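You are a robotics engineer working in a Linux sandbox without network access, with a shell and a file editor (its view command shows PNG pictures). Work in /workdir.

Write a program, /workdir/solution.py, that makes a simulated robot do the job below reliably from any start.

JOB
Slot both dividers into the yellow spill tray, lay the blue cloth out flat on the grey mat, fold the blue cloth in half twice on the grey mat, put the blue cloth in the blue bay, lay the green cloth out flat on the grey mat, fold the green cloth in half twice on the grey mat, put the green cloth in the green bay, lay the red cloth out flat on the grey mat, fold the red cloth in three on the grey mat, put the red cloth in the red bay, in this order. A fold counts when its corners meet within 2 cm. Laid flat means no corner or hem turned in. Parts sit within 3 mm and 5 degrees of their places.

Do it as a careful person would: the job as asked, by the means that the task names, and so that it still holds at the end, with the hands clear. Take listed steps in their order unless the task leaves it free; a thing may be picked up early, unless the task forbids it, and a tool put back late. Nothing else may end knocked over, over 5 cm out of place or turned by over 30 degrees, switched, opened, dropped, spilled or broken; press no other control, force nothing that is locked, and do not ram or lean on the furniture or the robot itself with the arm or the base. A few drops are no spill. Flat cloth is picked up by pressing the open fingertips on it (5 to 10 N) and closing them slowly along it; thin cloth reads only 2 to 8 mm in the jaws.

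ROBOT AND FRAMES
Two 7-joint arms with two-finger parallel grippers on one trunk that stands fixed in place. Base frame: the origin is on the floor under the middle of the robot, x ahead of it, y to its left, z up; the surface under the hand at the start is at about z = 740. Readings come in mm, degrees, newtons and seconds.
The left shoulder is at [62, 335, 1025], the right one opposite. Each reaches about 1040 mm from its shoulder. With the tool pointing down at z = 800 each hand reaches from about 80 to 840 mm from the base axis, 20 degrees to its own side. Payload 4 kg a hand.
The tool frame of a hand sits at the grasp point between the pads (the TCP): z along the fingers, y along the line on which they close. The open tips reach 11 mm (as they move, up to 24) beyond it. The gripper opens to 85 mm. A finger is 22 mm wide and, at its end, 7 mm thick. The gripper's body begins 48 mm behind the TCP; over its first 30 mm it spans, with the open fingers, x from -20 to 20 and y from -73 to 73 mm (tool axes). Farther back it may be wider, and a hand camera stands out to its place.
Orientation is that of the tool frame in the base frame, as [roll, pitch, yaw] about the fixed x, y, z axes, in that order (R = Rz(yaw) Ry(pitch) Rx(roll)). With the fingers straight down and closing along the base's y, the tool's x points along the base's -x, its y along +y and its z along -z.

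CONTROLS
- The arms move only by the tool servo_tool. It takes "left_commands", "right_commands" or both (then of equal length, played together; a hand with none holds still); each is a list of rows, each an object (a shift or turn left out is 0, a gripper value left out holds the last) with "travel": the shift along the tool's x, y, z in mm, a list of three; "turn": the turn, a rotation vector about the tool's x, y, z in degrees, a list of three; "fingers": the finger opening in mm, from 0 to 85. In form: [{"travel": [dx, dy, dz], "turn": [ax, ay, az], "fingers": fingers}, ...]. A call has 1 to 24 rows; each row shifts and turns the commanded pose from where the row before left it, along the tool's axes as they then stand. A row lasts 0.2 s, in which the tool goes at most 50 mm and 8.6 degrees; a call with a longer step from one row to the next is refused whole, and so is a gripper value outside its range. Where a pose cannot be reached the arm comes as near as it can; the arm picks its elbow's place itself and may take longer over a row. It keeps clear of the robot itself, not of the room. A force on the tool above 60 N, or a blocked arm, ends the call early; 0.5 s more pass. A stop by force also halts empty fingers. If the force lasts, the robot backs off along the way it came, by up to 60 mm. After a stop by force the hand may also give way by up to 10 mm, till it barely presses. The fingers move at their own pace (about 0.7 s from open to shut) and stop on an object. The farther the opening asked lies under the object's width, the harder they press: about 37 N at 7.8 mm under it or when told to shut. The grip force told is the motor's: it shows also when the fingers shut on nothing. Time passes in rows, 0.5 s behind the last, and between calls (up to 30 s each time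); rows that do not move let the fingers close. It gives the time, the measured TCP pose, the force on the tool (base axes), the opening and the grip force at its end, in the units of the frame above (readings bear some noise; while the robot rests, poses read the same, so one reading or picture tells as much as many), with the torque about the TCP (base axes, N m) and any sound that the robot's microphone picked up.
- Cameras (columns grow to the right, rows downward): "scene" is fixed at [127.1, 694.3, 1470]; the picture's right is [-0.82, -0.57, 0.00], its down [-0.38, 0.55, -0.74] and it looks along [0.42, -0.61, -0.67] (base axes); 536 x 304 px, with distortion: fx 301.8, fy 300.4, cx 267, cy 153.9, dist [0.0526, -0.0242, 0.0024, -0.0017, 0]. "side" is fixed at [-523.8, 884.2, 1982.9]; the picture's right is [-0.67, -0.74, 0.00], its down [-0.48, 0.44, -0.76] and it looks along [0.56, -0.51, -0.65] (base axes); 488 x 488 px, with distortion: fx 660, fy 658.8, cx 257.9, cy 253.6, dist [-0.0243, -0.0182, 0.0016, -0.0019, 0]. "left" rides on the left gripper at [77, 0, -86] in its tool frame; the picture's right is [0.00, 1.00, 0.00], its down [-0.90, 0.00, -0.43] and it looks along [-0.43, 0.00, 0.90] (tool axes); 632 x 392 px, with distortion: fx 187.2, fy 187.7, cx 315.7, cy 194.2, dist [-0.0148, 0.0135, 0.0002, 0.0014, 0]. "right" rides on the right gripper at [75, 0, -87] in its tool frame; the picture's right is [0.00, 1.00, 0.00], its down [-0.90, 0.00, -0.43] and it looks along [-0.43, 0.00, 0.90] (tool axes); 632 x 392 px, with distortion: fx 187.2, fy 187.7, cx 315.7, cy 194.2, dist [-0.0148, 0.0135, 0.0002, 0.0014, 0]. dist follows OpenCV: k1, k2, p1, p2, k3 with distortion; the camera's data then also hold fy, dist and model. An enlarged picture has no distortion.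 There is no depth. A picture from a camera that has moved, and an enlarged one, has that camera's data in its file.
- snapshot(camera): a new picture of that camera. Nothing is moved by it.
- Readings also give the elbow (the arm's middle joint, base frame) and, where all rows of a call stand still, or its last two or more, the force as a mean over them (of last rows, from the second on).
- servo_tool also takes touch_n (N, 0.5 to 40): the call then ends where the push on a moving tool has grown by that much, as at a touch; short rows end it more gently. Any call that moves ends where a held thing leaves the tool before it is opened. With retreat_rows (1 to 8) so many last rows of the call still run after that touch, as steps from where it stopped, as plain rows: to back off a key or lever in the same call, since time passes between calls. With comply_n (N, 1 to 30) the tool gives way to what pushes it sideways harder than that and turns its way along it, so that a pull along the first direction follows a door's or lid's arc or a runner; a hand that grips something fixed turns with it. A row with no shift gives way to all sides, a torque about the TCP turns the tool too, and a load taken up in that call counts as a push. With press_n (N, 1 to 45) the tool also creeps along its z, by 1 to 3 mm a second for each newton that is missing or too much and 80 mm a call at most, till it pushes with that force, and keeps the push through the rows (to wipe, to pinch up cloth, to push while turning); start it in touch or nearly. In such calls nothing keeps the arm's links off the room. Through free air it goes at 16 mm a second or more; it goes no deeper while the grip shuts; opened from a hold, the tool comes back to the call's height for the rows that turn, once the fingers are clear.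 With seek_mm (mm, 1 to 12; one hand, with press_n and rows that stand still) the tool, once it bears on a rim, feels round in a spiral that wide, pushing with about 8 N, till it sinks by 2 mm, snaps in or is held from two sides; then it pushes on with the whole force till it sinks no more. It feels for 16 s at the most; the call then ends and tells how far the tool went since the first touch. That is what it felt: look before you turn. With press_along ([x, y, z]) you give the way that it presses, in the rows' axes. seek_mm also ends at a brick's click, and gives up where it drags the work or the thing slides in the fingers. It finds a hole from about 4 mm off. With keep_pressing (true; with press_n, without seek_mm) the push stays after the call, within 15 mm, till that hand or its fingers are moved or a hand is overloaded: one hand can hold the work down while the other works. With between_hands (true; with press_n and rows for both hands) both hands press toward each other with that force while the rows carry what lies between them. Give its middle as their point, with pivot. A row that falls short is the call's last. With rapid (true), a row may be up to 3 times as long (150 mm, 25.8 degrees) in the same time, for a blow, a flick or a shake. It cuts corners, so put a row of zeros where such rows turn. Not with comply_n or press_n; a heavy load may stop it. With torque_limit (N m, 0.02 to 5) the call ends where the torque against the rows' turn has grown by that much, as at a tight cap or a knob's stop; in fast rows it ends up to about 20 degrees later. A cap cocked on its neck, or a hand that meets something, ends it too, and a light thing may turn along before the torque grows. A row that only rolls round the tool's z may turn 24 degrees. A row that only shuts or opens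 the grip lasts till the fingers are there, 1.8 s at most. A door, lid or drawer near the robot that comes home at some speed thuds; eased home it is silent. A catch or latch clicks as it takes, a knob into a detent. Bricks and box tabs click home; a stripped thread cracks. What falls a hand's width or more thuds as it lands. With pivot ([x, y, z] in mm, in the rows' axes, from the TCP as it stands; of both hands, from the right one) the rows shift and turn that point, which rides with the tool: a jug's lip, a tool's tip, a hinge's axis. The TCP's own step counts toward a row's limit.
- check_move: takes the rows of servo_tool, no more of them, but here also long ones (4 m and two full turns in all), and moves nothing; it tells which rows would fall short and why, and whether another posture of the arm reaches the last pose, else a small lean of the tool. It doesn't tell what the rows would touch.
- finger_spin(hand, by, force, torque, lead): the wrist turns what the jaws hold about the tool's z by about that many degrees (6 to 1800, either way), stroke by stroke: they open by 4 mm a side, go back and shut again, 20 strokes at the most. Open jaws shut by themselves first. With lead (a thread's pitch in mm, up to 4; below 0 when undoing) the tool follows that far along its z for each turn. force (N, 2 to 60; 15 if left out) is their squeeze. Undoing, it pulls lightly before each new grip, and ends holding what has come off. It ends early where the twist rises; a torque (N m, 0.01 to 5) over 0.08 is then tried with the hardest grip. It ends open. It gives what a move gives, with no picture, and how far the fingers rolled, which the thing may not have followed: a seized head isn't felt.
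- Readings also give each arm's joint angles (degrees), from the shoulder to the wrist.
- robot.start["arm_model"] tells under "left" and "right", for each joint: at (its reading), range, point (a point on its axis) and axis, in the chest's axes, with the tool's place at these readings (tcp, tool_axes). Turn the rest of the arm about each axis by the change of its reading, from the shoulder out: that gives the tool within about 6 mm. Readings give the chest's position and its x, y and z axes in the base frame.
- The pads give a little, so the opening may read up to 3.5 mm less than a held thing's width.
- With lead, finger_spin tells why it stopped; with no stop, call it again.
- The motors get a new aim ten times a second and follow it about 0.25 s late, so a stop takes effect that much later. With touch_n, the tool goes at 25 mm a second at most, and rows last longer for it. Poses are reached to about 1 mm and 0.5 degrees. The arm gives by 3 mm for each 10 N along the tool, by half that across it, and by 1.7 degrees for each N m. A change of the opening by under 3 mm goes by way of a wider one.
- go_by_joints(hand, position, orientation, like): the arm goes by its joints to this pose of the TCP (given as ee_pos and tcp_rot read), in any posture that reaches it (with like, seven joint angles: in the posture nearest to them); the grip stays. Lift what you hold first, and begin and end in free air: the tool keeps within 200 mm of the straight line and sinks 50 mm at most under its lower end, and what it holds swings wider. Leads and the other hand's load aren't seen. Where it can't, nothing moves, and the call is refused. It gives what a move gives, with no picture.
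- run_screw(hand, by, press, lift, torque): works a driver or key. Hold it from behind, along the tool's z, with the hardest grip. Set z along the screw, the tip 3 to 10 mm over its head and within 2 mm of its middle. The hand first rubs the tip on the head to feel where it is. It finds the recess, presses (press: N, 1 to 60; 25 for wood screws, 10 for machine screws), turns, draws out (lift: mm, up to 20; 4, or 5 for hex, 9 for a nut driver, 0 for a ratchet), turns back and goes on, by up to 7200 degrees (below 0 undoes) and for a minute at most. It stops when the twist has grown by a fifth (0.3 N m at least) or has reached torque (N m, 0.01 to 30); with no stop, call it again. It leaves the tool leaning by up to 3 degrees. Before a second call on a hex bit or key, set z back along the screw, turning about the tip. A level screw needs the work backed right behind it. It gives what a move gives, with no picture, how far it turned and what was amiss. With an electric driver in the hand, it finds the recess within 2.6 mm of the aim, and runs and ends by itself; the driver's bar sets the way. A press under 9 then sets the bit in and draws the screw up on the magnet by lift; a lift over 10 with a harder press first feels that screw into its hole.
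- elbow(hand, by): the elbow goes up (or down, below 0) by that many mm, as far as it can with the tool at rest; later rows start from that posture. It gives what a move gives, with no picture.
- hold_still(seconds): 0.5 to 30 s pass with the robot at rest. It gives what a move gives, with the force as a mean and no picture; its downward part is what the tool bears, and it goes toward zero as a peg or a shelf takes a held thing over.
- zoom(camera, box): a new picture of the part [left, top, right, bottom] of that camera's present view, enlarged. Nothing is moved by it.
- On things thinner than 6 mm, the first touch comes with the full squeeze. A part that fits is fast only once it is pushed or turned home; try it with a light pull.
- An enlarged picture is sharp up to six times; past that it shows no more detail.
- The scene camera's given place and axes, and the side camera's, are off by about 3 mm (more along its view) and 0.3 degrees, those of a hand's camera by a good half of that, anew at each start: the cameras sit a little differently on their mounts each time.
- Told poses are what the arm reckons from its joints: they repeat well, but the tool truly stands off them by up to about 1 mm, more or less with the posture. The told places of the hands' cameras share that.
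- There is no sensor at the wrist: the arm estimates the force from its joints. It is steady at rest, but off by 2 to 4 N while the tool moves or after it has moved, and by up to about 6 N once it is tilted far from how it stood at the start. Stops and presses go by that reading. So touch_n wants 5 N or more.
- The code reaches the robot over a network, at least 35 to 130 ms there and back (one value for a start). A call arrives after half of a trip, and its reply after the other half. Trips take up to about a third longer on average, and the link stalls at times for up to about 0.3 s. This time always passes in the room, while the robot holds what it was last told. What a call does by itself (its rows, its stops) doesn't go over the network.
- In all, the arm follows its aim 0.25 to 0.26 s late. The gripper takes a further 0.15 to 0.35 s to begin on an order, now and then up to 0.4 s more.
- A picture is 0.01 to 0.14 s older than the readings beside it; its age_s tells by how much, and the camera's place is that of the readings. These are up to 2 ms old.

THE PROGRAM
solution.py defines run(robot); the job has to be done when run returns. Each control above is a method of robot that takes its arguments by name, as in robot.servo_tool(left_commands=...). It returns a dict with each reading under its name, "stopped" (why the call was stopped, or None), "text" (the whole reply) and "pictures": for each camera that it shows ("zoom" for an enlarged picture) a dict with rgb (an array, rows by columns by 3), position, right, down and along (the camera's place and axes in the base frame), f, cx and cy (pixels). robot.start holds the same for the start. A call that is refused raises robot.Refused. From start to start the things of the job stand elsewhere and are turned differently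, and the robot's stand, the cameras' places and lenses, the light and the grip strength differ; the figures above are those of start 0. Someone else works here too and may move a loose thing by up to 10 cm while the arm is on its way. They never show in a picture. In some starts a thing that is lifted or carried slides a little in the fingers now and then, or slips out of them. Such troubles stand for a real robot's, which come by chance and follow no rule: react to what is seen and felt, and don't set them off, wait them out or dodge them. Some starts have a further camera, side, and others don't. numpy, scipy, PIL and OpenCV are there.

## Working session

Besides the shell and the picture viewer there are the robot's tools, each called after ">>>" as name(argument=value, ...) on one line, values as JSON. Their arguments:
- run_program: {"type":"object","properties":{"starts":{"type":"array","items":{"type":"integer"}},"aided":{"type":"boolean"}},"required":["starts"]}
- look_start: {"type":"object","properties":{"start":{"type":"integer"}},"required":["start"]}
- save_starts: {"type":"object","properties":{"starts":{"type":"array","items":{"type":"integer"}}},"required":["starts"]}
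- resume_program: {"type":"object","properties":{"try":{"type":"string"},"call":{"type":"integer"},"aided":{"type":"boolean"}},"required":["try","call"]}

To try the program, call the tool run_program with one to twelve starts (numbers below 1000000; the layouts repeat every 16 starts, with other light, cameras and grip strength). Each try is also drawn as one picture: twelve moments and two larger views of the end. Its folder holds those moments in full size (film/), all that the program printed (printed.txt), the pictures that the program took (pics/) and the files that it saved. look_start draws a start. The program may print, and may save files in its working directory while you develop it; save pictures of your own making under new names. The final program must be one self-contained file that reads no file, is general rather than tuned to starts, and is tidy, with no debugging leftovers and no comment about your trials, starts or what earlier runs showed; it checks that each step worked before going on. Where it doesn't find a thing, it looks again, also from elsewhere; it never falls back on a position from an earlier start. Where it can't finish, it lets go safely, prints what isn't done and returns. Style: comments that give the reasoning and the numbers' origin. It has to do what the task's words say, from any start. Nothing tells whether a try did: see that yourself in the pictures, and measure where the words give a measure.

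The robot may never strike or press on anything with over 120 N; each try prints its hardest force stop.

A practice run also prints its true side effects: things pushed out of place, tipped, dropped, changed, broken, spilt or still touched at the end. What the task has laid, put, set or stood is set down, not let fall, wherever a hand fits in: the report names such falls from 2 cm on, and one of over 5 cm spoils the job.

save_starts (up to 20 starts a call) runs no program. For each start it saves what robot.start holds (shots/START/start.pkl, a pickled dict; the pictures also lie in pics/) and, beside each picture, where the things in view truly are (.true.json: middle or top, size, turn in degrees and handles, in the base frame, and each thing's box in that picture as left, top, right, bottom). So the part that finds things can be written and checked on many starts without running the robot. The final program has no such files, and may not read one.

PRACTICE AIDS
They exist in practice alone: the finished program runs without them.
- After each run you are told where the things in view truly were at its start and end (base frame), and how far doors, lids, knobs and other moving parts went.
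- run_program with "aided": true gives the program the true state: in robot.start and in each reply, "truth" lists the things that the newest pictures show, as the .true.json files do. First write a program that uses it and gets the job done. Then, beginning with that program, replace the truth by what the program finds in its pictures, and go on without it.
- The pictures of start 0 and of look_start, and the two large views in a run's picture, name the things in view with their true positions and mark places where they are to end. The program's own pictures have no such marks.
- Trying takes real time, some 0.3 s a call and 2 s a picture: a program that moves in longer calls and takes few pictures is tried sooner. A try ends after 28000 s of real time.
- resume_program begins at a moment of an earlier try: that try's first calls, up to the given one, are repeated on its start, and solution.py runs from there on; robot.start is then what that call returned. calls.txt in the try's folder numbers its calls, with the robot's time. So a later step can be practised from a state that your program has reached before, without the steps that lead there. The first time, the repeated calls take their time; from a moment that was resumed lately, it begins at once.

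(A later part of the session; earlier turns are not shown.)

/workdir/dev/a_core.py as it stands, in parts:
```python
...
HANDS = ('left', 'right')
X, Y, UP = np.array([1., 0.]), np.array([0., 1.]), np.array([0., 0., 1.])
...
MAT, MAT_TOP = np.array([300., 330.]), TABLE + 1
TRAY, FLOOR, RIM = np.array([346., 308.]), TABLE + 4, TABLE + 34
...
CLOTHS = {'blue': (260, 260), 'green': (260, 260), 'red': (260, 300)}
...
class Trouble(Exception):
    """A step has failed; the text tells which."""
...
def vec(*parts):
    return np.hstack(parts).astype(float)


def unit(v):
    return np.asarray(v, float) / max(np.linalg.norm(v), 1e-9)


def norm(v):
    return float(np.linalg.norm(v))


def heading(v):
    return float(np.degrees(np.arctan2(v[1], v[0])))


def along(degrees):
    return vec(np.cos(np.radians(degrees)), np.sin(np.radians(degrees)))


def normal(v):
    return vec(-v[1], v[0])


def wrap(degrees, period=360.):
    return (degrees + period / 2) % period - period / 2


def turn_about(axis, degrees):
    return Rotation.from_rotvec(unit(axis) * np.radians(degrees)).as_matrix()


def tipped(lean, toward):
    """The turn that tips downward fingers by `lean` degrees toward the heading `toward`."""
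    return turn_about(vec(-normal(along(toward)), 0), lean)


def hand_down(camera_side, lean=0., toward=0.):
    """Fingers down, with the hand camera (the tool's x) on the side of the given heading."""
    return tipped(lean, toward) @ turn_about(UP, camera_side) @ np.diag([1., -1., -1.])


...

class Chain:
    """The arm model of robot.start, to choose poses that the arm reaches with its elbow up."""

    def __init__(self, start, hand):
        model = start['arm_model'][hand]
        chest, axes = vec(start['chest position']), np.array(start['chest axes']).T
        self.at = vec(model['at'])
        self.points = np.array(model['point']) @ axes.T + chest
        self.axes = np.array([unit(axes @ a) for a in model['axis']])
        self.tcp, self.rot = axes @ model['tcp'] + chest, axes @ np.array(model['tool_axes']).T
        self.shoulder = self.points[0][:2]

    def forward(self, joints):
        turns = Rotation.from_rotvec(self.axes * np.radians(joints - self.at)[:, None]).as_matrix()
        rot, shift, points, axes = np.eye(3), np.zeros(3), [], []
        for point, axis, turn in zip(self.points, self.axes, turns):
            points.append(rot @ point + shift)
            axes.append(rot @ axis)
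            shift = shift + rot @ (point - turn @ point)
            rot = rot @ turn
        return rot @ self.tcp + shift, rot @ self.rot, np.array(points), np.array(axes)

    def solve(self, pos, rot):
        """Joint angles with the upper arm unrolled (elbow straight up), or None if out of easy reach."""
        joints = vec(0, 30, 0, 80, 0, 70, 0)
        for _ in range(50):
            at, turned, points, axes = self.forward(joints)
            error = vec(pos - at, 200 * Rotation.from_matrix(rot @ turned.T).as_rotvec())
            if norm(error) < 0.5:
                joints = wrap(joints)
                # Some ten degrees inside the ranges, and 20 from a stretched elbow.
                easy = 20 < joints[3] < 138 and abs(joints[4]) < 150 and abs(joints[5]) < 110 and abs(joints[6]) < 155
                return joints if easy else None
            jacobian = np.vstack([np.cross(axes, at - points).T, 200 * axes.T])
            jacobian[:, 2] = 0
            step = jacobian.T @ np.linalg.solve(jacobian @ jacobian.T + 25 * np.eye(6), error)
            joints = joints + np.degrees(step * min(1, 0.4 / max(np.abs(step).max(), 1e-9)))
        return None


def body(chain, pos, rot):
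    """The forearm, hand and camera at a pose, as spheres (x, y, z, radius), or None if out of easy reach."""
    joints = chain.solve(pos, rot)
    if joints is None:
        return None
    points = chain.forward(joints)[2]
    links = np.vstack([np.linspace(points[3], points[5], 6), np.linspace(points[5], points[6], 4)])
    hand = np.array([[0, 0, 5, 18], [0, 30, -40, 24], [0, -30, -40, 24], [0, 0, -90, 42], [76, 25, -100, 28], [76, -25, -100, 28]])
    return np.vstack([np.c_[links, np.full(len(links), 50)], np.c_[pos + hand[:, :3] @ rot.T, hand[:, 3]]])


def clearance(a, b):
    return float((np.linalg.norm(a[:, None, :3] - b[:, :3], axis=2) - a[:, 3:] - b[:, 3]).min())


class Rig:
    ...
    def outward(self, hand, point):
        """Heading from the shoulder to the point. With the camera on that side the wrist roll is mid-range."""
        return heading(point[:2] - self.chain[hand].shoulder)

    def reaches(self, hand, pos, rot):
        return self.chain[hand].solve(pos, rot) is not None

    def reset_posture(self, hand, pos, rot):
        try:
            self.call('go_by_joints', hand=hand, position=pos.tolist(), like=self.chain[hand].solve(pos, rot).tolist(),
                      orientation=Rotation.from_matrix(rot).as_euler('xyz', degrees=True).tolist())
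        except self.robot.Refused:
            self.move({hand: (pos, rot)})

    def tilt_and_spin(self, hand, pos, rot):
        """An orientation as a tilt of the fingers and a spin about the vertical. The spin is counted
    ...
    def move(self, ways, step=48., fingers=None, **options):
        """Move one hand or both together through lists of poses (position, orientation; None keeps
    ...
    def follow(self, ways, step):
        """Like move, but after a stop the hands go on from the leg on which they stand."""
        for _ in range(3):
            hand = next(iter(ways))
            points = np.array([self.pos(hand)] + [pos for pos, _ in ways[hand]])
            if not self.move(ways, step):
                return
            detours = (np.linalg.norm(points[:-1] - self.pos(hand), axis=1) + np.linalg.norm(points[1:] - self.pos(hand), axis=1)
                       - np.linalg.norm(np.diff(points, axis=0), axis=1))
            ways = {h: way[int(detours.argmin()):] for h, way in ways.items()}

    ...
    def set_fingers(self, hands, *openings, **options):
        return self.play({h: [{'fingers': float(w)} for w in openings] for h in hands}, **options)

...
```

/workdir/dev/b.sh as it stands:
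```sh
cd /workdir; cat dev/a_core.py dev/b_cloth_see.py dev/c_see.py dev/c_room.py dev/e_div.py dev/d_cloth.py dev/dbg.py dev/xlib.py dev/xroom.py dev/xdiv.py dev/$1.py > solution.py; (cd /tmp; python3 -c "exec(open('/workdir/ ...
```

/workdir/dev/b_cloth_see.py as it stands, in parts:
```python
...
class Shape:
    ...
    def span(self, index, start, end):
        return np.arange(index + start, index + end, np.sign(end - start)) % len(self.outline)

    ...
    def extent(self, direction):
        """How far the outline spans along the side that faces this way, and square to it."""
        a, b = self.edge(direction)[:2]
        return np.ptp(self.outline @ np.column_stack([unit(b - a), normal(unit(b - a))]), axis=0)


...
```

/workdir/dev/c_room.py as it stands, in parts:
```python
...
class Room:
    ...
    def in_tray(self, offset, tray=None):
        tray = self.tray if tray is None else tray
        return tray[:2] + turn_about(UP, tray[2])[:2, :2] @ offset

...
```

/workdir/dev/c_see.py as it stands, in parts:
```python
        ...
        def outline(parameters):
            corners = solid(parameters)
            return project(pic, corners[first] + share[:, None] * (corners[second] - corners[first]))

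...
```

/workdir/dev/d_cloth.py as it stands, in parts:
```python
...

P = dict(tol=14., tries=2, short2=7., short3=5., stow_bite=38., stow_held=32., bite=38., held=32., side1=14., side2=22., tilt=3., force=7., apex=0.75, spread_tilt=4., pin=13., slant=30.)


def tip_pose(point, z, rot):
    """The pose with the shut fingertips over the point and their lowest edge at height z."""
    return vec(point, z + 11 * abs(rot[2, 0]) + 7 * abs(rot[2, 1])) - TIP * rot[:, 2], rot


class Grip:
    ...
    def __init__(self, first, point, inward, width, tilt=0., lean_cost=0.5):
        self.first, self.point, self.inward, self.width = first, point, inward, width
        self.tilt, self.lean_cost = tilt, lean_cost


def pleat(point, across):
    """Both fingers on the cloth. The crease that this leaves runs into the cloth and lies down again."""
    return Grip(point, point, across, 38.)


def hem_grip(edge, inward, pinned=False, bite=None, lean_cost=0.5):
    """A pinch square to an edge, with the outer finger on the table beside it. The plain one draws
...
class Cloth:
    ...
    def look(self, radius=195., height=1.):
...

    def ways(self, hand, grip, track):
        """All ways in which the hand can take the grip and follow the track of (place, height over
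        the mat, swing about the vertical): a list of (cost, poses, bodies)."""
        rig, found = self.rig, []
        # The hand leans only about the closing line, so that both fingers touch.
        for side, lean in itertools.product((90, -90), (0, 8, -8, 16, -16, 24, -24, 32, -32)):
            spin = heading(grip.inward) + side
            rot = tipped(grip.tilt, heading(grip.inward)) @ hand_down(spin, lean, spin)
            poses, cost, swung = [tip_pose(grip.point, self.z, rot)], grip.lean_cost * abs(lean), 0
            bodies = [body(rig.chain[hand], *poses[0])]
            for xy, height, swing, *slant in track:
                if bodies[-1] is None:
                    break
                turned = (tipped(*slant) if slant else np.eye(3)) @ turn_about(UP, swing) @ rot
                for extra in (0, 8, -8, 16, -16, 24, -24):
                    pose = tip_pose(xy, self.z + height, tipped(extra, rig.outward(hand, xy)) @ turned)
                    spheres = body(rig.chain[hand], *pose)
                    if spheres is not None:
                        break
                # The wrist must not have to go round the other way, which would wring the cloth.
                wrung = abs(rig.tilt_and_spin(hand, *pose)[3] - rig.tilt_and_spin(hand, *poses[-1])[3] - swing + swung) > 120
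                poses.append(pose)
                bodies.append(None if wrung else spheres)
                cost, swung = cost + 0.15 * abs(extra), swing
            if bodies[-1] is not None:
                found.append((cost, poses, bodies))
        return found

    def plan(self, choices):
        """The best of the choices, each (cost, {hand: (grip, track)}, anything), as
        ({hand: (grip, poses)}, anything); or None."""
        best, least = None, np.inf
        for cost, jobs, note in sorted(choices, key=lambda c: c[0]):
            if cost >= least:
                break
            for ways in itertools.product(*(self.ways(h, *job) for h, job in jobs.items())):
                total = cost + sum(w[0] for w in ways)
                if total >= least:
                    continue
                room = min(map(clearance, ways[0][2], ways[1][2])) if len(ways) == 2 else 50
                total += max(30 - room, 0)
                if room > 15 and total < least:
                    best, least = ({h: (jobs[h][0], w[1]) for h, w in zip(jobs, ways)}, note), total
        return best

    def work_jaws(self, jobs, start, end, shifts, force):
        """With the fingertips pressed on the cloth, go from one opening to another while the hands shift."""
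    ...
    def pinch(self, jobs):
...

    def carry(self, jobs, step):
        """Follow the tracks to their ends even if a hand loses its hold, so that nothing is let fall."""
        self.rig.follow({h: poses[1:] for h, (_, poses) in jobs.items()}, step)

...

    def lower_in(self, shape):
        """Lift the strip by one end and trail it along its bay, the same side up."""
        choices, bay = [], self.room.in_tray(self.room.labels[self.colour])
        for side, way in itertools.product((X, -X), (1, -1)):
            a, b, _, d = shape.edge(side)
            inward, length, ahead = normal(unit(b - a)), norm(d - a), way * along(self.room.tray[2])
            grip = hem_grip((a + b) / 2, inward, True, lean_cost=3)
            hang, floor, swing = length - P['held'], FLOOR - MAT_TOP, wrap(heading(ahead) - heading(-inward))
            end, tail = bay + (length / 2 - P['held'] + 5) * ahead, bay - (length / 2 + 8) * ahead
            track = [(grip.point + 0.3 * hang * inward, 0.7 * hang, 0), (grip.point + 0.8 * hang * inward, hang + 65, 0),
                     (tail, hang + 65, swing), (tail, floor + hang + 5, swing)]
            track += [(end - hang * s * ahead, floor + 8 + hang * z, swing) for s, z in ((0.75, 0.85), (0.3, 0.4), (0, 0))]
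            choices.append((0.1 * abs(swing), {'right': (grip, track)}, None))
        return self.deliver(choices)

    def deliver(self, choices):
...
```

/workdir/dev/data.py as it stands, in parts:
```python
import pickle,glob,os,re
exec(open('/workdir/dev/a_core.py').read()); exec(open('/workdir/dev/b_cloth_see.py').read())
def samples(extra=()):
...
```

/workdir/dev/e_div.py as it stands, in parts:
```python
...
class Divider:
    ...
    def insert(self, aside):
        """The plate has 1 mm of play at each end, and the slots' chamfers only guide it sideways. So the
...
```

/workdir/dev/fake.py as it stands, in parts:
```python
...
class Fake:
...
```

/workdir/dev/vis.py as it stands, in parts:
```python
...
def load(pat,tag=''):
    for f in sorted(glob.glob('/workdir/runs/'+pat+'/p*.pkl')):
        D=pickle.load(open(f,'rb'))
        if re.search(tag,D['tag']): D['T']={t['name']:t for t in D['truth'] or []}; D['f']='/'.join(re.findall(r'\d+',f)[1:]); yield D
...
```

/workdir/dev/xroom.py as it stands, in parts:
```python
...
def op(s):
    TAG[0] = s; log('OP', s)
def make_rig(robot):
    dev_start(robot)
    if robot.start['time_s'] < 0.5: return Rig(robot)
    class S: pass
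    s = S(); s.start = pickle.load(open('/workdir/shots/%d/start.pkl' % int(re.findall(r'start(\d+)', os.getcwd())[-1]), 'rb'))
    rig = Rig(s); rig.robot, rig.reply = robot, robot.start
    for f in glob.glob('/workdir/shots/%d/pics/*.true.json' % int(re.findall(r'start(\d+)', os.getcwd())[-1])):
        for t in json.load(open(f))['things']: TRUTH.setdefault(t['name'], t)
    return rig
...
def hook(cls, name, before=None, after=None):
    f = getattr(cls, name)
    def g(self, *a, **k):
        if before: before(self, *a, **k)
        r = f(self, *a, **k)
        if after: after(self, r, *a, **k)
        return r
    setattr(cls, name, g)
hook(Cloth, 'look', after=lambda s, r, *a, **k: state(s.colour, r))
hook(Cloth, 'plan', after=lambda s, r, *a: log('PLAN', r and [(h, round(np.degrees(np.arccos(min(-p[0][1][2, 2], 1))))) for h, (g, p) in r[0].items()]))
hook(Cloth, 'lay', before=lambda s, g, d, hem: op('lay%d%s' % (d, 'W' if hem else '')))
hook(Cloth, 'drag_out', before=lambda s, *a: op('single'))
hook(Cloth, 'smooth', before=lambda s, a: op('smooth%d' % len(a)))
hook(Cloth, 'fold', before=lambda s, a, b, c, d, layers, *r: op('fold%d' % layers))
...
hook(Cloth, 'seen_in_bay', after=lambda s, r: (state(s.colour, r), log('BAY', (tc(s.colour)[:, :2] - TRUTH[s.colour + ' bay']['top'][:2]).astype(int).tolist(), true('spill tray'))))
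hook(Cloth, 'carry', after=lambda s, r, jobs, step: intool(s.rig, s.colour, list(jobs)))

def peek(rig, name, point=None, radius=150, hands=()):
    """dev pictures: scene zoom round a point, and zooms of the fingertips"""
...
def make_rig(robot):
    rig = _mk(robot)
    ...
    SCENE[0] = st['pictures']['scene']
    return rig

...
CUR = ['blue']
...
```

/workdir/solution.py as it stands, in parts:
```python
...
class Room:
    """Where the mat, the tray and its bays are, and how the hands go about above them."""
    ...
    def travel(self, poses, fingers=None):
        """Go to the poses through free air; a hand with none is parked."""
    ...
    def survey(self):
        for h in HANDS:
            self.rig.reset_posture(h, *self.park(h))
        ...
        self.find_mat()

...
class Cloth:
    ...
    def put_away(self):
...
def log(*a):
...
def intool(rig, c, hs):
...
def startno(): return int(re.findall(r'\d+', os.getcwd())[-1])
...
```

```bash
cd /workdir && cp dev/d_cloth.py dev/old4_d_cloth.py
python3 - <<'E'
import re
s=open('/workdir/dev/d_cloth.py').read()
head=s[:s.index('P = dict(')]
new=head+'''P = dict(tol=14., tries=1, short2=0., short3=5., stow_bite=38., stow_held=32., bite=38., held=32., side1=14., side2=22., tilt=3., force=7.,
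         apex=0.75, slant=50., flip_drag=False, drag_inset=38., inset=34., open=26., sweep=20., arc=(62., 62.), tip=12., pull=22., back=14., halve_side=20.)
'''+s[s.index('\n\ndef tip_pose'):s.index('    def ways(')]+'''    def ways(self, hand, grip, track):
        """All ways in which the hand can take the grip and follow the track of (place, height over
        the mat, swing about the vertical[, slant of the fingers, its heading]): a list of (cost, poses, bodies)."""
        rig, chain, found = self.rig, self.rig.chain[hand], []
        shares = (1, 0.8, 0.6, 0.3, 0) if any(len(stage) > 3 for stage in track) else (1,)
        # At the pinch the hand leans only about the closing line, so that both fingers touch.
        for side, lean, share in itertools.product((90, -90), (0, 8, -8, 16, -16, 24, -24, 32, -32), shares):
            spin = heading(grip.inward) + side
            rot = tipped(grip.tilt, heading(grip.inward)) @ hand_down(spin, lean, spin)
            poses, swung = [tip_pose(grip.point, self.z, rot)], 0
            cost = grip.lean_cost * abs(lean) + grip.slant_cost * (1 - share)
            joints = [chain.solve(*poses[0])]
            for xy, height, swing, *slant in track:
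                if joints[-1] is None:
                    break
                turned = (tipped(share * slant[0], slant[1]) if slant else np.eye(3)) @ turn_about(UP, swing) @ rot
                for extra in (0,) if slant and share else (0, 8, -8, 16, -16, 24, -24):
                    pose = tip_pose(xy, self.z + height, tipped(extra, rig.outward(hand, xy)) @ turned)
                    angles = chain.solve(*pose)
                    if angles is not None:
                        break
                # The wrist must not have to go round the other way, which would wring the cloth.
                wrung = abs(rig.tilt_and_spin(hand, *pose)[3] - rig.tilt_and_spin(hand, *poses[-1])[3] - swing + swung) > 120
                poses.append(pose)
                joints.append(None if wrung else angles)
                cost, swung = cost + 0.15 * abs(extra), swing
            if joints[-1] is not None:
                # With its wrist nearly straight the arm swings its elbow out, and on the right there is a wall.
                cost += 4 * (hand == 'right') * max(max(32 - q[5], 0) * (q[0] < 15) for q in joints)
                found.append((cost, poses, [body(chain, q) for q in joints]))
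        return sorted(found, key=lambda way: way[0])
'''+s[s.index('\n    def plan('):s.index('    def carry(')]+'''    def carry(self, jobs, step, first=1, last=None):
        """Follow the tracks to their ends even if a hand loses its hold, so that nothing is let fall."""
        self.rig.follow({h: poses[first:last] for h, (_, poses) in jobs.items()}, step)

    def unpinch(self, jobs, ahead):
        """Press the pleats down and draw them open again, moving ahead so that the cloth behind gets taut."""
        rig = self.rig
        self.work_jaws(jobs, dict.fromkeys(jobs, 0), 44, dict.fromkeys(jobs, (22 + P['pull']) * ahead), 7.)
        rig.move({h: (rig.pos(h) + 75 * UP, None) for h in jobs})

    @staticmethod
    def landing(place, ahead, swing):
        """The last stages of trailing a pleat to its place. They end with a step back, so that the hem falls forward."""
        return [(place + (s - P['pull']) * ahead, z, swing) for s, z in ((-45, 60), (P['back'], 30), (0, 2))]

    # -- laying out

    def drag_out(self, tip, inward):
        """Lift the cloth by a corner till it hangs free, and trail it across the mat."""
        x, choices = np.clip(self.mat[0], 400, 450), []
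        for turned, (hand, side) in itertools.product((0, 30, -30, 60, -60), (('left', 1), ('right', -1))):
            grip, ahead = pleat(tip + P['drag_inset'] * inward, along(heading(inward) + turned)), -side * Y
            for turns in (0, 1):
                swing = wrap(heading(ahead if P['flip_drag'] else -ahead) - heading(grip.inward))
                swing -= turns * 360 * np.sign(swing)
                start, end = (vec(x, self.mat[1] + y) for y in ((330, -100) if side > 0 else (-190, 200)))
                track = [(grip.point, 150, 0), ((grip.point + start) / 2, norm(self.size) - 20, swing / 2), (start, norm(self.size) - 20, swing)]
                if abs(swing) < 230:
                    choices.append((abs(turned) / 2 + 40 * (side < 0) + abs(swing) / 20, {hand: (grip, track + self.landing(end, ahead, swing))}, ahead))
        plan = self.plan(choices)
        if plan is None:
            return False
        if self.pinch(plan[0]):
            self.carry(plan[0], 45)
            self.unpinch(*plan)
            self.place, self.held = self.mat + 45 * Y, self.rig.pos(next(iter(plan[0])))[:2]
        return True

    def lay(self, grips, spacing, hem):
        """Lift the cloth by two places of a hem, the first at a corner and the second `spacing` mm
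        along it, and trail it onto the mat. `hem` is the hem's length if both are at corners."""
        choices, e = [], unit(grips[1].point - grips[0].point)
        inward = normal(e) * np.sign(normal(e) @ (grips[0].inward + grips[1].inward))
        for (ahead, cost), order, turns in itertools.product(((-Y, 0), (X, 4), (-X, 8), (Y, 20)), (HANDS, HANDS[::-1]), (0, 1)):
            swing = wrap(heading(-ahead) - heading(inward))
            swing -= turns * 360 * np.sign(swing)
            # The mat is longer along y, and so the cloth is to lie.
            wide, deep = self.size[::-1] if ahead[0] else self.size
            if abs(swing) > 190 or (hem and hem != wide):
                continue
            onward = turn_about(UP, swing)[:2, :2] @ e
            first = self.mat - (spacing if hem else wide - 32) / 2 * onward
            hang = (self.size.sum() - hem if hem else np.hypot(self.size.max(), self.size.max() - spacing)) - P['inset'] - 12
            back, end = (185 if ahead[0] else 240 if ahead[1] < 0 else 150), deep / 2 - P['inset'] - 19
            jobs, middle = {}, (grips[0].point + grips[1].point) / 2
            for h, grip, line in zip(order, grips, (first, first + spacing * onward)):
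                # Half way to the mat, the hem has made half of its swing.
                halfway = (middle + first + spacing / 2 * onward - back * ahead) / 2 + turn_about(UP, swing / 2)[:2, :2] @ (grip.point - middle)
                turn = swing + wrap(heading(inward) - heading(grip.inward))
                jobs[h] = grip, [(grip.point, 140, 0), (halfway, hang + 35, turn / 2), (line - back * ahead, hang + 35, turn),
                                 (line - (back - 30) * ahead, hang - 5, turn)] + self.landing(line + end * ahead, ahead, turn)
            choices.append((0.1 * abs(swing) + cost * (2 if self.size[0] != self.size[1] else 1), jobs, ahead))
        plan = self.plan(choices)
        if plan is None:
            return False
        if self.pinch(plan[0]):
            self.carry(plan[0], 42)
            self.unpinch(*plan)
            self.place, self.ahead = self.mat, plan[1]
        return True

    def hem_length(self, length):
        return self.size[np.abs(self.size - length).argmin()]

    def hems(self, shape):
        """The pairs of grips on a hem that the outline offers: (merit, grips, spacing, hem)."""
        found, count, inset = [], len(shape.outline), P['inset']
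        if shape.area > 0.85 * self.size.prod():
            for k in range(4):
                a, b = shape.quad[k], shape.quad[(k + 1) % 4]
                e, hem = unit(b - a), self.hem_length(shape.sides[k] + 6)
                beside = np.abs((shape.outline - a) @ normal(e)) < 5
                flaws = shape.missing[k] + shape.missing[(k + 1) % 4] + abs(shape.sides[k] - hem) + 100 * np.mean(shape.shadow[beside])
                points = [p + inset * normal(e) for p in (a + 16 * e, b - 16 * e)]
                found.append((450 - 4 * flaws, [pleat(p, normal(e)) for p in points], norm(points[0] - points[1]), hem))
        own = [c for c in shape.corners if c['doubt'] < 1.8]
        for corner, way in itertools.product(own, (-1, 1)):
            def grips(distance):
                at = (corner['index'] + way * np.array([16, int(distance)])) % count
                line = shape.outline[shape.span(corner['index'], 16 * way, int(distance) * way)]
                return ([pleat(shape.outline[i] + inset * shape.inward[i], shape.inward[i]) for i in at],
                        np.linalg.norm(np.diff(line[::12], axis=0), axis=1).mean() * len(line) / 12)
            for other in own:
                distance = (other['index'] - corner['index']) * way % count
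                hem = self.hem_length(distance + 6)
                if abs(distance - hem) < 24 and corner['hems'][way] > distance - 25:
                    found.append((420 - 70 * (corner['doubt'] + other['doubt']), *grips(distance - 16), hem))
            for distance in range(min(corner['hems'][way] - 12, 235), 110, -30):
                found.append((distance + 50 - 100 * max(corner['doubt'], 0.6), *grips(distance), None))
        return sorted(found, key=lambda f: -f[0])

    def flaws(self, shape):
        """By how many mm the outline departs from the flat cloth's: (along its sides, at each corner)."""
        quad = shape.edge(X)
        sides = np.linalg.norm(np.roll(quad, -1, 0) - quad, axis=1)
        return np.abs(sides - self.size[[1, 0, 1, 0]]).max(), shape.missing

    def on_mat(self, shape):
        return (np.abs(shape.outline - self.mat) < MAT / 2 + 2).all()

    def lay_flat(self):
        dragged = False
        for _ in range(P.get('ops', 7)):
            shape = self.look()
            sides, corners = self.flaws(shape)
            if sides < 13 and corners.max() < 7 and self.on_mat(shape):
                return shape
            if dragged:
                # What hung lowest is a corner of the cloth's own.
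                for corner in shape.corners:
                    corner['doubt'] *= 0.5 if norm(corner['tip'] - self.held) > 0.78 * norm(self.size) else 1
            # Dragging by one corner again and again rolls the cloth up, so after it any hem will do.
            hems = [h for h in self.hems(shape) if h[0] > (-50 if dragged else 70)]
            dragged = not any(self.lay(*h[1:]) for h in hems[:8])
            if dragged:
                for corner in sorted(shape.corners, key=lambda c: c['doubt']):
                    if self.drag_out(corner['tip'], unit(corner['sides'][1] + corner['sides'][-1])):
                        break
        raise Trouble('the %s cloth does not lie flat' % self.colour)

    # -- folding and stowing

    def withdraw(self, jobs):
        """Open a little and draw the fingers back along themselves, then up."""
        rig = self.rig
        rig.set_fingers(jobs, 14)
        rig.move({h: [(rig.pos(h) - 28 * rig.rot(h)[:, 2] + z * UP, None) for z in (0, 70)] for h in jobs}, step=20)

    def halve(self, shape):
        """Lift the cloth by its middle line, so that both halves hang down, and trail them onto the mat."""
        choices, ahead = [], -X
        for side, order, way in itertools.product((X, Y), (HANDS, HANDS[::-1]), (1, -1)):
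            a, b, c, d = shape.edge(side)
            middle, e, half = (a + b + c + d) / 4, unit(a + d - b - c), norm(a + b - c - d) / 4
            swing, hang = wrap(way * 90 - heading(e)), half - 18
            end, jobs = self.mat + vec(P.get('strip_x', -15), 0) + (half / 2 - 18) * ahead, {}
            for h, sign in zip(order, (1, -1)):
                offset = sign * (norm(a + d - b - c) / 4 - P['halve_side'])
                grip = pleat(middle + offset * e, normal(e))
                line = end + way * offset * Y
                jobs[h] = grip, [(grip.point, hang + 25, 0), (line - 1.3 * hang * ahead, hang + 25, swing)] + [
                    (line - s * hang * ahead, 4 + z * hang, swing, slant, heading(-ahead)) for s, z, slant in (
                        (1.0, 0.93, 0), (0.6, 0.6, 10), (0.2, 0.25, 30), (0, 0.03, 30))]
                grip.slant_cost = 10
            if abs(swing) < 135:
                choices.append((0.1 * abs(swing), jobs, None))
        plan = self.plan(choices)
        if plan is None or not self.pinch(plan[0]):
            return False
        self.carry(plan[0], 25)
        self.withdraw(plan[0])
        self.place = end - half / 2 * ahead
        return True

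    def fold(self, a, b, to_a, to_b, layers, double=None):
        """Take the edge a-b (the cloth lies to its left) over to to_a-to_b, where `layers` will then lie."""
        rig, e, to_e = self.rig, unit(b - a), unit(to_b - to_a)
        swing, reach, ahead = wrap(heading(to_e) - heading(e)), norm(to_a + to_b - a - b) / 2, normal(to_e)
        spread = norm(b - a) / 2 - (P['side1'] if double is None else P['side2'])
        jobs, low, (behind, high) = [], 1.7 * layers + 3, P['arc']
        for offset in (-spread, spread):
            edge, target = (a + b) / 2 + offset * e, (to_a + to_b) / 2 + offset * to_e
            # Of two layers, a leaning finger lets the lower hem slip through; at the crease (far side) that does no harm.
            grip = hem_grip(edge, normal(e), True, lean_cost=3 if double is not None and offset * e @ double > 0 else 0.5)
            grip.slant_cost = 30 if double is not None and offset * e @ double < 0 else 80
            end = target - P['held'] * ahead
            track = [(grip.point + share * (end - grip.point), z, swing * share)
                     for share, z in ((0.08, 30), (0.5, P['apex'] * reach / 2), (0.9, low + 22), (1, low))]
            track += [(end + P['sweep'] * ahead, low, swing)]
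            track += [(target - (P['tip'] + s) * ahead, low + z, swing, share * P['slant'], heading(-ahead)) for s, z, share in (
                (0.4 * behind, 0.6 * high, 0.6), (behind, high, 1), (0.3 * behind, 0.45 * high, 1), (0, 0, 1))]
            jobs.append((grip, track))
        plan = self.plan([(0, dict(zip(order, jobs)), None) for order in (HANDS, HANDS[::-1])])
        if plan is None or not self.pinch(plan[0]):
            return False
        jobs = plan[0]
        self.carry(jobs, 25, 1, 5)
        rig.set_fingers(jobs, P['open'])
        self.carry(jobs, 7, 5, 6)
        rig.set_fingers(jobs, 0)
        self.carry(jobs, 20, 6, 8)
        self.carry(jobs, 20, 8)
        self.withdraw(jobs)
        return True

    def fold_edge(self, shape, side, depth, layers, open_side=None):
        """Lay the edge that faces `side` so deep inside the opposite one. Returns the new outline, or None if it hasn't the due size."""
        for _ in range(3):
            a, b, c, d = shape.edge(side)
            folded = self.fold(a, b, d + depth * unit(a - d), c + depth * unit(b - c), layers, open_side)
            shape = self.look(170, layers + 1)
            if folded:
                due = vec(norm(b - a), (norm(d - a) + depth) / 2)
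                return shape if np.abs(shape.extent(side) - due).max() < P['tol'] else None
        return None

    def fold_in_four(self, shape):
        self.halve(shape)
        shape = self.look(170, 3)
        if np.abs(shape.extent(X) - self.size / (1, 2)).max() > P['tol']:
            return None
        return self.fold_edge(shape, -Y, P['short2'], 4, X)

    def fold_in_three(self, shape):
        shape = self.fold_edge(shape, -Y, self.size[1] / 3 + P['short3'], 2)
        return shape and self.fold_edge(shape, Y, 0, 3)

    def slide_in(self, shape):
        """Draw the packet by the middle of its crease over the tray's wall into the bay behind it."""
        room, (a, b, _, d) = self.room, shape.edge(-Y)
        grip = hem_grip((a + b) / 2, normal(unit(b - a)), True, bite=P['stow_bite'], lean_cost=1)
        (x, y), wall = room.labels[self.colour], TRAY[1] / 2
        end, swing = y - norm(d - a) / 2 + P['stow_held'], wrap(room.tray[2] + 90 - heading(grip.inward))
        track = [(grip.point, 12, 0)] + [(room.in_tray(vec(x, y)), z, swing) for y, z in (
            (wall + 45, 40), (wall + 10, 52), (wall - 40, 52), (end - 6, 42), (end - 6, 20), (end, 12))]
        return self.deliver([(0, {'right': (grip, track)}, None)])
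'''+s[s.index('\n    def lower_in('):]
new=new.replace("self.tilt, self.lean_cost = tilt, lean_cost","self.tilt, self.lean_cost, self.slant_cost = tilt, lean_cost, 0.")
open('/workdir/dev/d_cloth.py','w').write(new)
a=open('/workdir/dev/a_core.py').read()
a=a.replace('''def body(chain, pos, rot):
    """The forearm, hand and camera at a pose, as spheres (x, y, z, radius), or None if out of easy reach."""
    joints = chain.solve(pos, rot)
    if joints is None:
        return None
    points = chain.forward(joints)[2]
''','''def body(chain, joints):
    """The forearm, hand and camera in a posture, as spheres (x, y, z, radius)."""
    pos, rot, points, _ = chain.forward(joints)
''')
a=a.replace('''            if not self.move(ways, step):
                return
''','''            stopped = self.move(ways, step)
            if not stopped or 'arm on' in stopped:
                return
''')
open('/workdir/dev/a_core.py','w').write(a)
E
grep -n "body(" dev/*.py | grep -v old; grep -h "stopped in row" runs/032_start0/log.txt | sed 's/.*stopped in row//' | cut -c1-200 | sort | uniq -c | head
```

```text
dev/a_core.py:156:def body(chain, joints):
dev/d_cloth.py:101:                found.append((cost, poses, [body(chain, q) for q in joints]))
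      1  11 (right hand): the force on the tool changed by as much as was asked; the commanded pose now lies on the row's line, as far along as the tool got
      1  12 (right hand): the force on the tool changed by as much as was asked; the commanded pose now lies on the row's line, as far along as the tool got
      1  15 (right hand): the arm was blocked (upper arm on something outside); the commanded pose is now the measured one
      1  2 (right hand): the arm was blocked (upper arm on something outside); the commanded pose is now the measured one
      1  2 (right hand): the arm was blocked; the commanded pose is now the measured one
      1  3 (right hand): the arm was blocked (upper arm on something outside); the commanded pose is now the measured one
```

```bash
cd /workdir && cat > /tmp/ik.py <<'E'
import sys,pickle,time; sys.path.insert(0,'/workdir/dev')
from a_core import *
np.set_printoptions(precision=1,suppress=True)
st=pickle.load(open('/workdir/shots/0/start.pkl','rb'))
for h in HANDS:
    c=Chain(st,h); p,r,P,A=c.forward(np.zeros(7)); print(h,p,r.round(2).tolist()); print(np.c_[P,A])
t=time.time()
for k in range(100): c.solve(vec(450,-100+k,760),hand_down(k))
print((time.time()-t)*10,'ms ok'); t=time.time()
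for k in range(20): c.solve(vec(1450,-100+k,760),hand_down(k))
print((time.time()-t)*50,'ms fail')
E
python3 /tmp/ik.py; python3 - <<'E'
import pickle,numpy as np
for k in (0,3,7,12):
    st=pickle.load(open('/workdir/shots/%d/start.pkl'%k,'rb')); print(st['chest position'],st['chest axes'], st['arm_model']['left']['point'][0])
E
```

```text
left [  60.2  328.8 2069.6] [[-1.0, -0.0, -0.0], [0.0, -1.0, -0.0], [-0.0, -0.0, 1.0]]
[[  60.1  330.1  896.5    0.     0.    -1. ]
 [  60.1  335.5 1024.9    0.     1.     0. ]
 [  60.1  341.8 1235.3    0.     0.     1. ]
 [  60.1  335.4 1445.7    0.     1.     0. ]
 [  60.1  329.  1654.1   -0.    -0.     1. ]
 [  60.1  328.9 1760.1    0.     1.     0. ]
 [  60.1  328.7 1927.6   -0.    -0.     1. ]]
right [  59.9 -328.6 2069.5] [[-1.0, -0.0, 0.0], [0.0, -1.0, 0.0], [0.0, 0.0, 1.0]]
[[  59.9 -329.9  896.5    0.     0.     1. ]
 [  59.9 -335.3 1024.9    0.     1.     0. ]
 [  59.9 -341.7 1235.3    0.     0.    -1. ]
 [  60.  -335.3 1445.6    0.     1.    -0. ]
 [  59.9 -328.9 1654.     0.    -0.    -1. ]
 [  60.  -328.7 1760.     0.     1.    -0. ]
 [  59.9 -328.5 1927.4   -0.    -0.    -1. ]]
3.3216381072998047 ms ok
28.951215744018555 ms fail
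[-0.0, 0.1, 1024.9] [[1.0, -0.0002, 0.0], [0.0002, 1.0, 0.0], [0.0, 0.0, 1.0]] [60.0, 330.0, -128.4]
[-0.2, 0.1, 1024.8] [[1.0, -0.0002, 0.0], [0.0002, 1.0, 0.0], [0.0, 0.0, 1.0]] [60.0, 330.0, -128.4]
[0.0, -0.1, 1024.9] [[1.0, -0.0002, 0.0], [0.0002, 1.0, 0.0], [0.0, 0.0, 1.0]] [60.0, 330.0, -128.4]
[0.0, -0.1, 1024.6] [[1.0, -0.0002, 0.0], [0.0002, 1.0, 0.0], [0.0, 0.0, 1.0]] [60.0, 330.0, -128.4]
```

```bash
cd /workdir && grep -n "chain\b\|chain\[\|\.forward\|\.solve" dev/a_core.py dev/c_*.py dev/e_div.py dev/d_cloth.py dev/dbg.py dev/x{lib,room,div}.py | cut -c1-170; cp dev/a_core.py dev/old_a_core.py; python3 - <<'E'
a=open('/workdir/dev/a_core.py').read()
i,j=a.index('class Chain:'),a.index('def clearance(')
a=a[:i]+'''class Chain:
    """An arm with its elbow straight up, by the lengths in robot.start, to choose poses that it reaches with ease."""

    def __init__(self, start, hand):
        model = start['arm_model'][hand]
        points, axes, tcp = np.array(model['point']), np.array(model['axis']), vec(model['tcp'])
        self.shoulder = vec(points[0][:2], points[1][2]) + start['chest position']
        links = np.diff([points[1], points[3], points[5], tcp], axis=0)
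        self.lengths = np.linalg.norm(links, axis=1)
        # The two arms count their rolling joints in opposite senses.
        self.senses = np.sign([axes[0][2], 1, 1, 1, axes[4] @ links[1], 1, axes[6] @ links[2]])

    def posture(self, pos, rot):
        """(joint angles, elbow, wrist) at a pose, or None if it is out of easy reach."""
        upper, fore, hand = self.lengths
        wrist = pos - hand * rot[:, 2]
        span = wrist - self.shoulder
        bend = np.arccos(np.clip((span @ span - upper ** 2 - fore ** 2) / (2 * upper * fore), -1, 1))
        lift = np.arctan2(norm(span[:2]), span[2]) - np.arctan2(fore * np.sin(bend), upper + fore * np.cos(bend))
        out = along(heading(span))
        pointing = vec(np.sin(lift + bend) * out, np.cos(lift + bend))
        across = vec(normal(out), 0)
        rest = np.array([np.cross(across, pointing), across, pointing]) @ rot * (-1, -1, 1)
        joints = vec(heading(span), np.degrees([lift, 0, bend]), heading(rest[:, 2]),
                     np.degrees(np.arccos(np.clip(rest[2, 2], -1, 1))), heading(rest[2] * (-1, 1, 1))) * self.senses
        # Some ten degrees inside the ranges, and 20 from a stretched elbow.
        if 20 < joints[3] < 138 and abs(joints[4]) < 150 and joints[5] < 110 and abs(joints[6]) < 155:
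            return joints, self.shoulder + upper * vec(np.sin(lift) * out, np.cos(lift)), wrist
        return None

    def body(self, pos, rot):
        """The forearm, hand and camera at a pose, as spheres (x, y, z, radius)."""
        _, elbow, wrist = self.posture(pos, rot)
        links = np.vstack([np.linspace(elbow, wrist, 6), np.linspace(wrist, pos - 142 * rot[:, 2], 4)])
        hand = np.array([[0, 0, 5, 18], [0, 30, -40, 24], [0, -30, -40, 24], [0, 0, -90, 42], [76, 25, -100, 28], [76, -25, -100, 28]])
        return np.vstack([np.c_[links, np.full(len(links), 50)], np.c_[pos + hand[:, :3] @ rot.T, hand[:, 3]]])


'''+a[j:]
a=a.replace("return heading(point[:2] - self.chain[hand].shoulder)","return heading(point[:2] - self.chain[hand].shoulder[:2])")
a=a.replace("return self.chain[hand].solve(pos, rot) is not None","return self.chain[hand].posture(pos, rot) is not None")
a=a.replace("like=self.chain[hand].solve(pos, rot).tolist()","like=self.chain[hand].posture(pos, rot)[0].tolist()")
a=a.replace('''def turn_about(axis, degrees):
    return Rotation.from_rotvec(unit(axis) * np.radians(degrees)).as_matrix()''','''def turn_about(axis, degrees):
    return cv2.Rodrigues(unit(axis) * np.radians(degrees))[0]''')
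open('/workdir/dev/a_core.py','w').write(a)
d=open('/workdir/dev/d_cloth.py').read()
d=d.replace("joints = [chain.solve(*poses[0])]","postures = [chain.posture(*poses[0])]").replace("if joints[-1] is None:","if postures[-1] is None:")
d=d.replace("angles = chain.solve(*pose)\n                    if angles is not None:","posture = chain.posture(*pose)\n                    if posture is not None:")
d=d.replace("joints.append(None if wrung else angles)","postures.append(None if wrung else posture)").replace("if joints[-1] is not None:","if postures[-1] is not None:")
d=d.replace("(q[0] < 15) for q in joints)","(q[0] < 15) for q, _, _ in postures)").replace("[body(chain, q) for q in joints]","[chain.body(*pose) for pose in poses]")
open('/workdir/dev/d_cloth.py','w').write(d)
E
cat > /tmp/ik.py <<'E'
import sys,pickle,time; sys.path.insert(0,'/workdir/dev')
from a_core import *
import old_a_core as O
np.set_printoptions(precision=1,suppress=True)
st=pickle.load(open('/workdir/shots/0/start.pkl','rb')); rng=np.random.default_rng(0)
for h in HANDS:
    c,o=Chain(st,h),O.Chain(st,h); n=dis=0; worst=0; t=0
    for k in range(400):
        p=vec(rng.uniform(250,750),rng.uniform(-400,400),rng.uniform(750,1100)); R=hand_down(rng.uniform(-180,180),rng.uniform(0,60),rng.uniform(-180,180))
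        t0=time.time(); a=c.posture(p,R); t+=time.time()-t0; b=o.solve(p,R)
        if (a is None)!=(b is None): dis+=1; print(h,None if a is None else a[0],b) if dis<7 else 0
        elif a is not None:
            n+=1; e=np.abs(a[0]-b).max()
            if e>4: print('diff',a[0],b)
    print(h,n,dis,t/400*1e3,'ms')
E
python3 /tmp/ik.py
```

```text
dev/a_core.py:142:            at, turned, points, axes = self.forward(joints)
dev/a_core.py:151:            step = jacobian.T @ np.linalg.solve(jacobian @ jacobian.T + 25 * np.eye(6), error)
dev/a_core.py:156:def body(chain, joints):
dev/a_core.py:158:    pos, rot, points, _ = chain.forward(joints)
dev/a_core.py:173:        self.chain = {h: Chain(robot.start, h) for h in HANDS}
dev/a_core.py:201:        return heading(point[:2] - self.chain[hand].shoulder)
dev/a_core.py:204:        return self.chain[hand].solve(pos, rot) is not None
dev/a_core.py:208:            self.call('go_by_joints', hand=hand, position=pos.tolist(), like=self.chain[hand].solve(pos, rot).tolist(),
dev/c_room.py:95:        for place in itertools.chain(known, self.search(spot_tray, known[0][:2] if known else vec(450, -250))):
dev/d_cloth.py:64:        for place in itertools.chain(known, spots):
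dev/d_cloth.py:75:        rig, chain, found = self.rig, self.rig.chain[hand], []
dev/d_cloth.py:83:            joints = [chain.solve(*poses[0])]
dev/d_cloth.py:90:                    angles = chain.solve(*pose)
dev/d_cloth.py:101:                found.append((cost, poses, [body(chain, q) for q in joints]))
diff [   1.9   41.     0.   107.6 -102.    19.   -94. ] [  1.7  41.    0.  107.5  78.2 -19.1  85.9]
diff [  48.1    8.6    0.   123.3 -117.2   10.3 -115.8] [ 47.9   8.6   0.  123.3  63.5 -10.4  63.7]
diff [ 59.4  43.4   0.  123.4 127.9  42.1 101.2] [ 59.2  43.4   0.  123.4 -51.9 -42.1 -78.9]
left None [  89.4   45.4    0.   137.9   92.8   51.7 -110.2]
left 200 1 0.31509876251220703 ms
diff [ 55.2  67.1   0.   73.3 101.1  34.6 125.6] [ 55.1  67.1   0.   73.3 -78.7 -34.5 -54.6]
right None [ 29.4  55.8   0.  132.3 -19.5 -59.2 -52.6]
diff [ 16.1  33.3   0.  116.8 116.6  31.1 137.7] [ 15.9  33.3   0.  116.8 -63.1 -31.1 -42.5]
diff [ 86.8  29.    0.  112.8  58.6  51.7  68.1] [  86.6   29.     0.   112.9 -121.3  -51.6 -111.9]
right 201 1 0.26359081268310547 ms
```

```bash
cd /workdir && sed -i 's/abs(joints\[4\]) < 150/abs(joints[4]) < 120/' dev/a_core.py && python3 - <<'E'
x=open('/workdir/dev/xroom.py').read()
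x=x.replace("hook(Cloth, 'smooth', before=lambda s, a: op('smooth%d' % len(a)))","hook(Cloth, 'halve', before=lambda s, a: op('fold1'))")
x=x.replace("after=lambda s, r, jobs, step: intool(s.rig, s.colour, list(jobs)))","after=lambda s, r, jobs, *a: intool(s.rig, s.colour, list(jobs)))")
x=x.replace("for h, (g, p) in r[0].items()]))","for h, (g, p) in r[0].items()], r and [round(np.degrees(np.arccos(min(-p[-1][1][2, 2], 1)))) for h, (g, p) in r[0].items()]))")
open('/workdir/dev/xroom.py','w').write(x)
E
cat > dev/x17.py <<'E'
def _pk(s, r, jobs, *a):
    if re.match('fold[234]', TAG[0]) and len(a) > 1 and a[1] in (1, 5, 6, 8): peek(s.rig, 'ph%d' % a[1], hands=list(jobs))
hook(Cloth, 'carry', after=_pk)
def run(robot):
    rig = make_rig(robot); room = Room(rig); CUR[0] = None; n = startno()
    op('survey'); room.survey(); P['ops'] = 5
    c = list(CLOTHS)[n % 3]
    op('begin ' + c); C = Cloth(rig, room, c); CUR[0] = c
    try: C.put_away()
    except Trouble as e: log('!! TROUBLE', e)
    room.travel({})
E
bash dev/b.sh x17 && cat > /tmp/t.py <<'E'
import sys,os; sys.path.insert(0,'/workdir/dev')
from fake import *
import time
os.chdir('/tmp'); os.makedirs('fake_start0',exist_ok=True); os.chdir('fake_start0')
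G={}; exec(open('/workdir/solution.py').read(),G)
pics=['/workdir/runs/032_start0/p%03d.pkl'%k for k in (119,134,152)]
f=Fake(0,pics); rig=G['make_rig'](f); room=G['Room'](rig); room.mat=np.array([425.,60]); room.tray=np.array([455.,-290,0]); room.labels={'blue':np.array([-85.,67]),'red':np.array([0.,-83])}
G['CUR'][0]=None
C=G['Cloth'](rig,room,'blue'); C.place=room.mat
s=C.look(); 
for name,fn in (('lay',lambda: C.lay(*C.hems(s)[0][1:])),('drag',lambda: C.drag_out(s.corners[0]['tip'],G['unit'](s.centre-s.corners[0]['tip']))),('halve',lambda: C.halve(s))):
    t=time.time(); print(name,fn(),time.time()-t)
s=C.look(); G['peek']=lambda *a,**k:0
a,b,c,d=s.edge(-G['Y']); t=time.time(); print(C.fold(a,b,d,c,4,G['X']),time.time()-t)
s=C.look(); print(C.slide_in(s))
E
python3 /tmp/t.py; grep PLAN /tmp/fake_start0/log.txt
```

```text
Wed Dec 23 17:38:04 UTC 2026
lay True 0.2934865951538086
drag True 0.0730428695678711
halve True 1.4060008525848389
True 1.7456285953521729
True
   1 PLAN [('left', 0), ('right', 0)] [0, 0]
   1 PLAN [('left', 0)] [0]
   3 PLAN [('right', 0), ('left', 0)] [30, 9]
   5 PLAN [('right', 24), ('left', 3)] [43, 47]
   6 PLAN [('right', 9)] [9]
```

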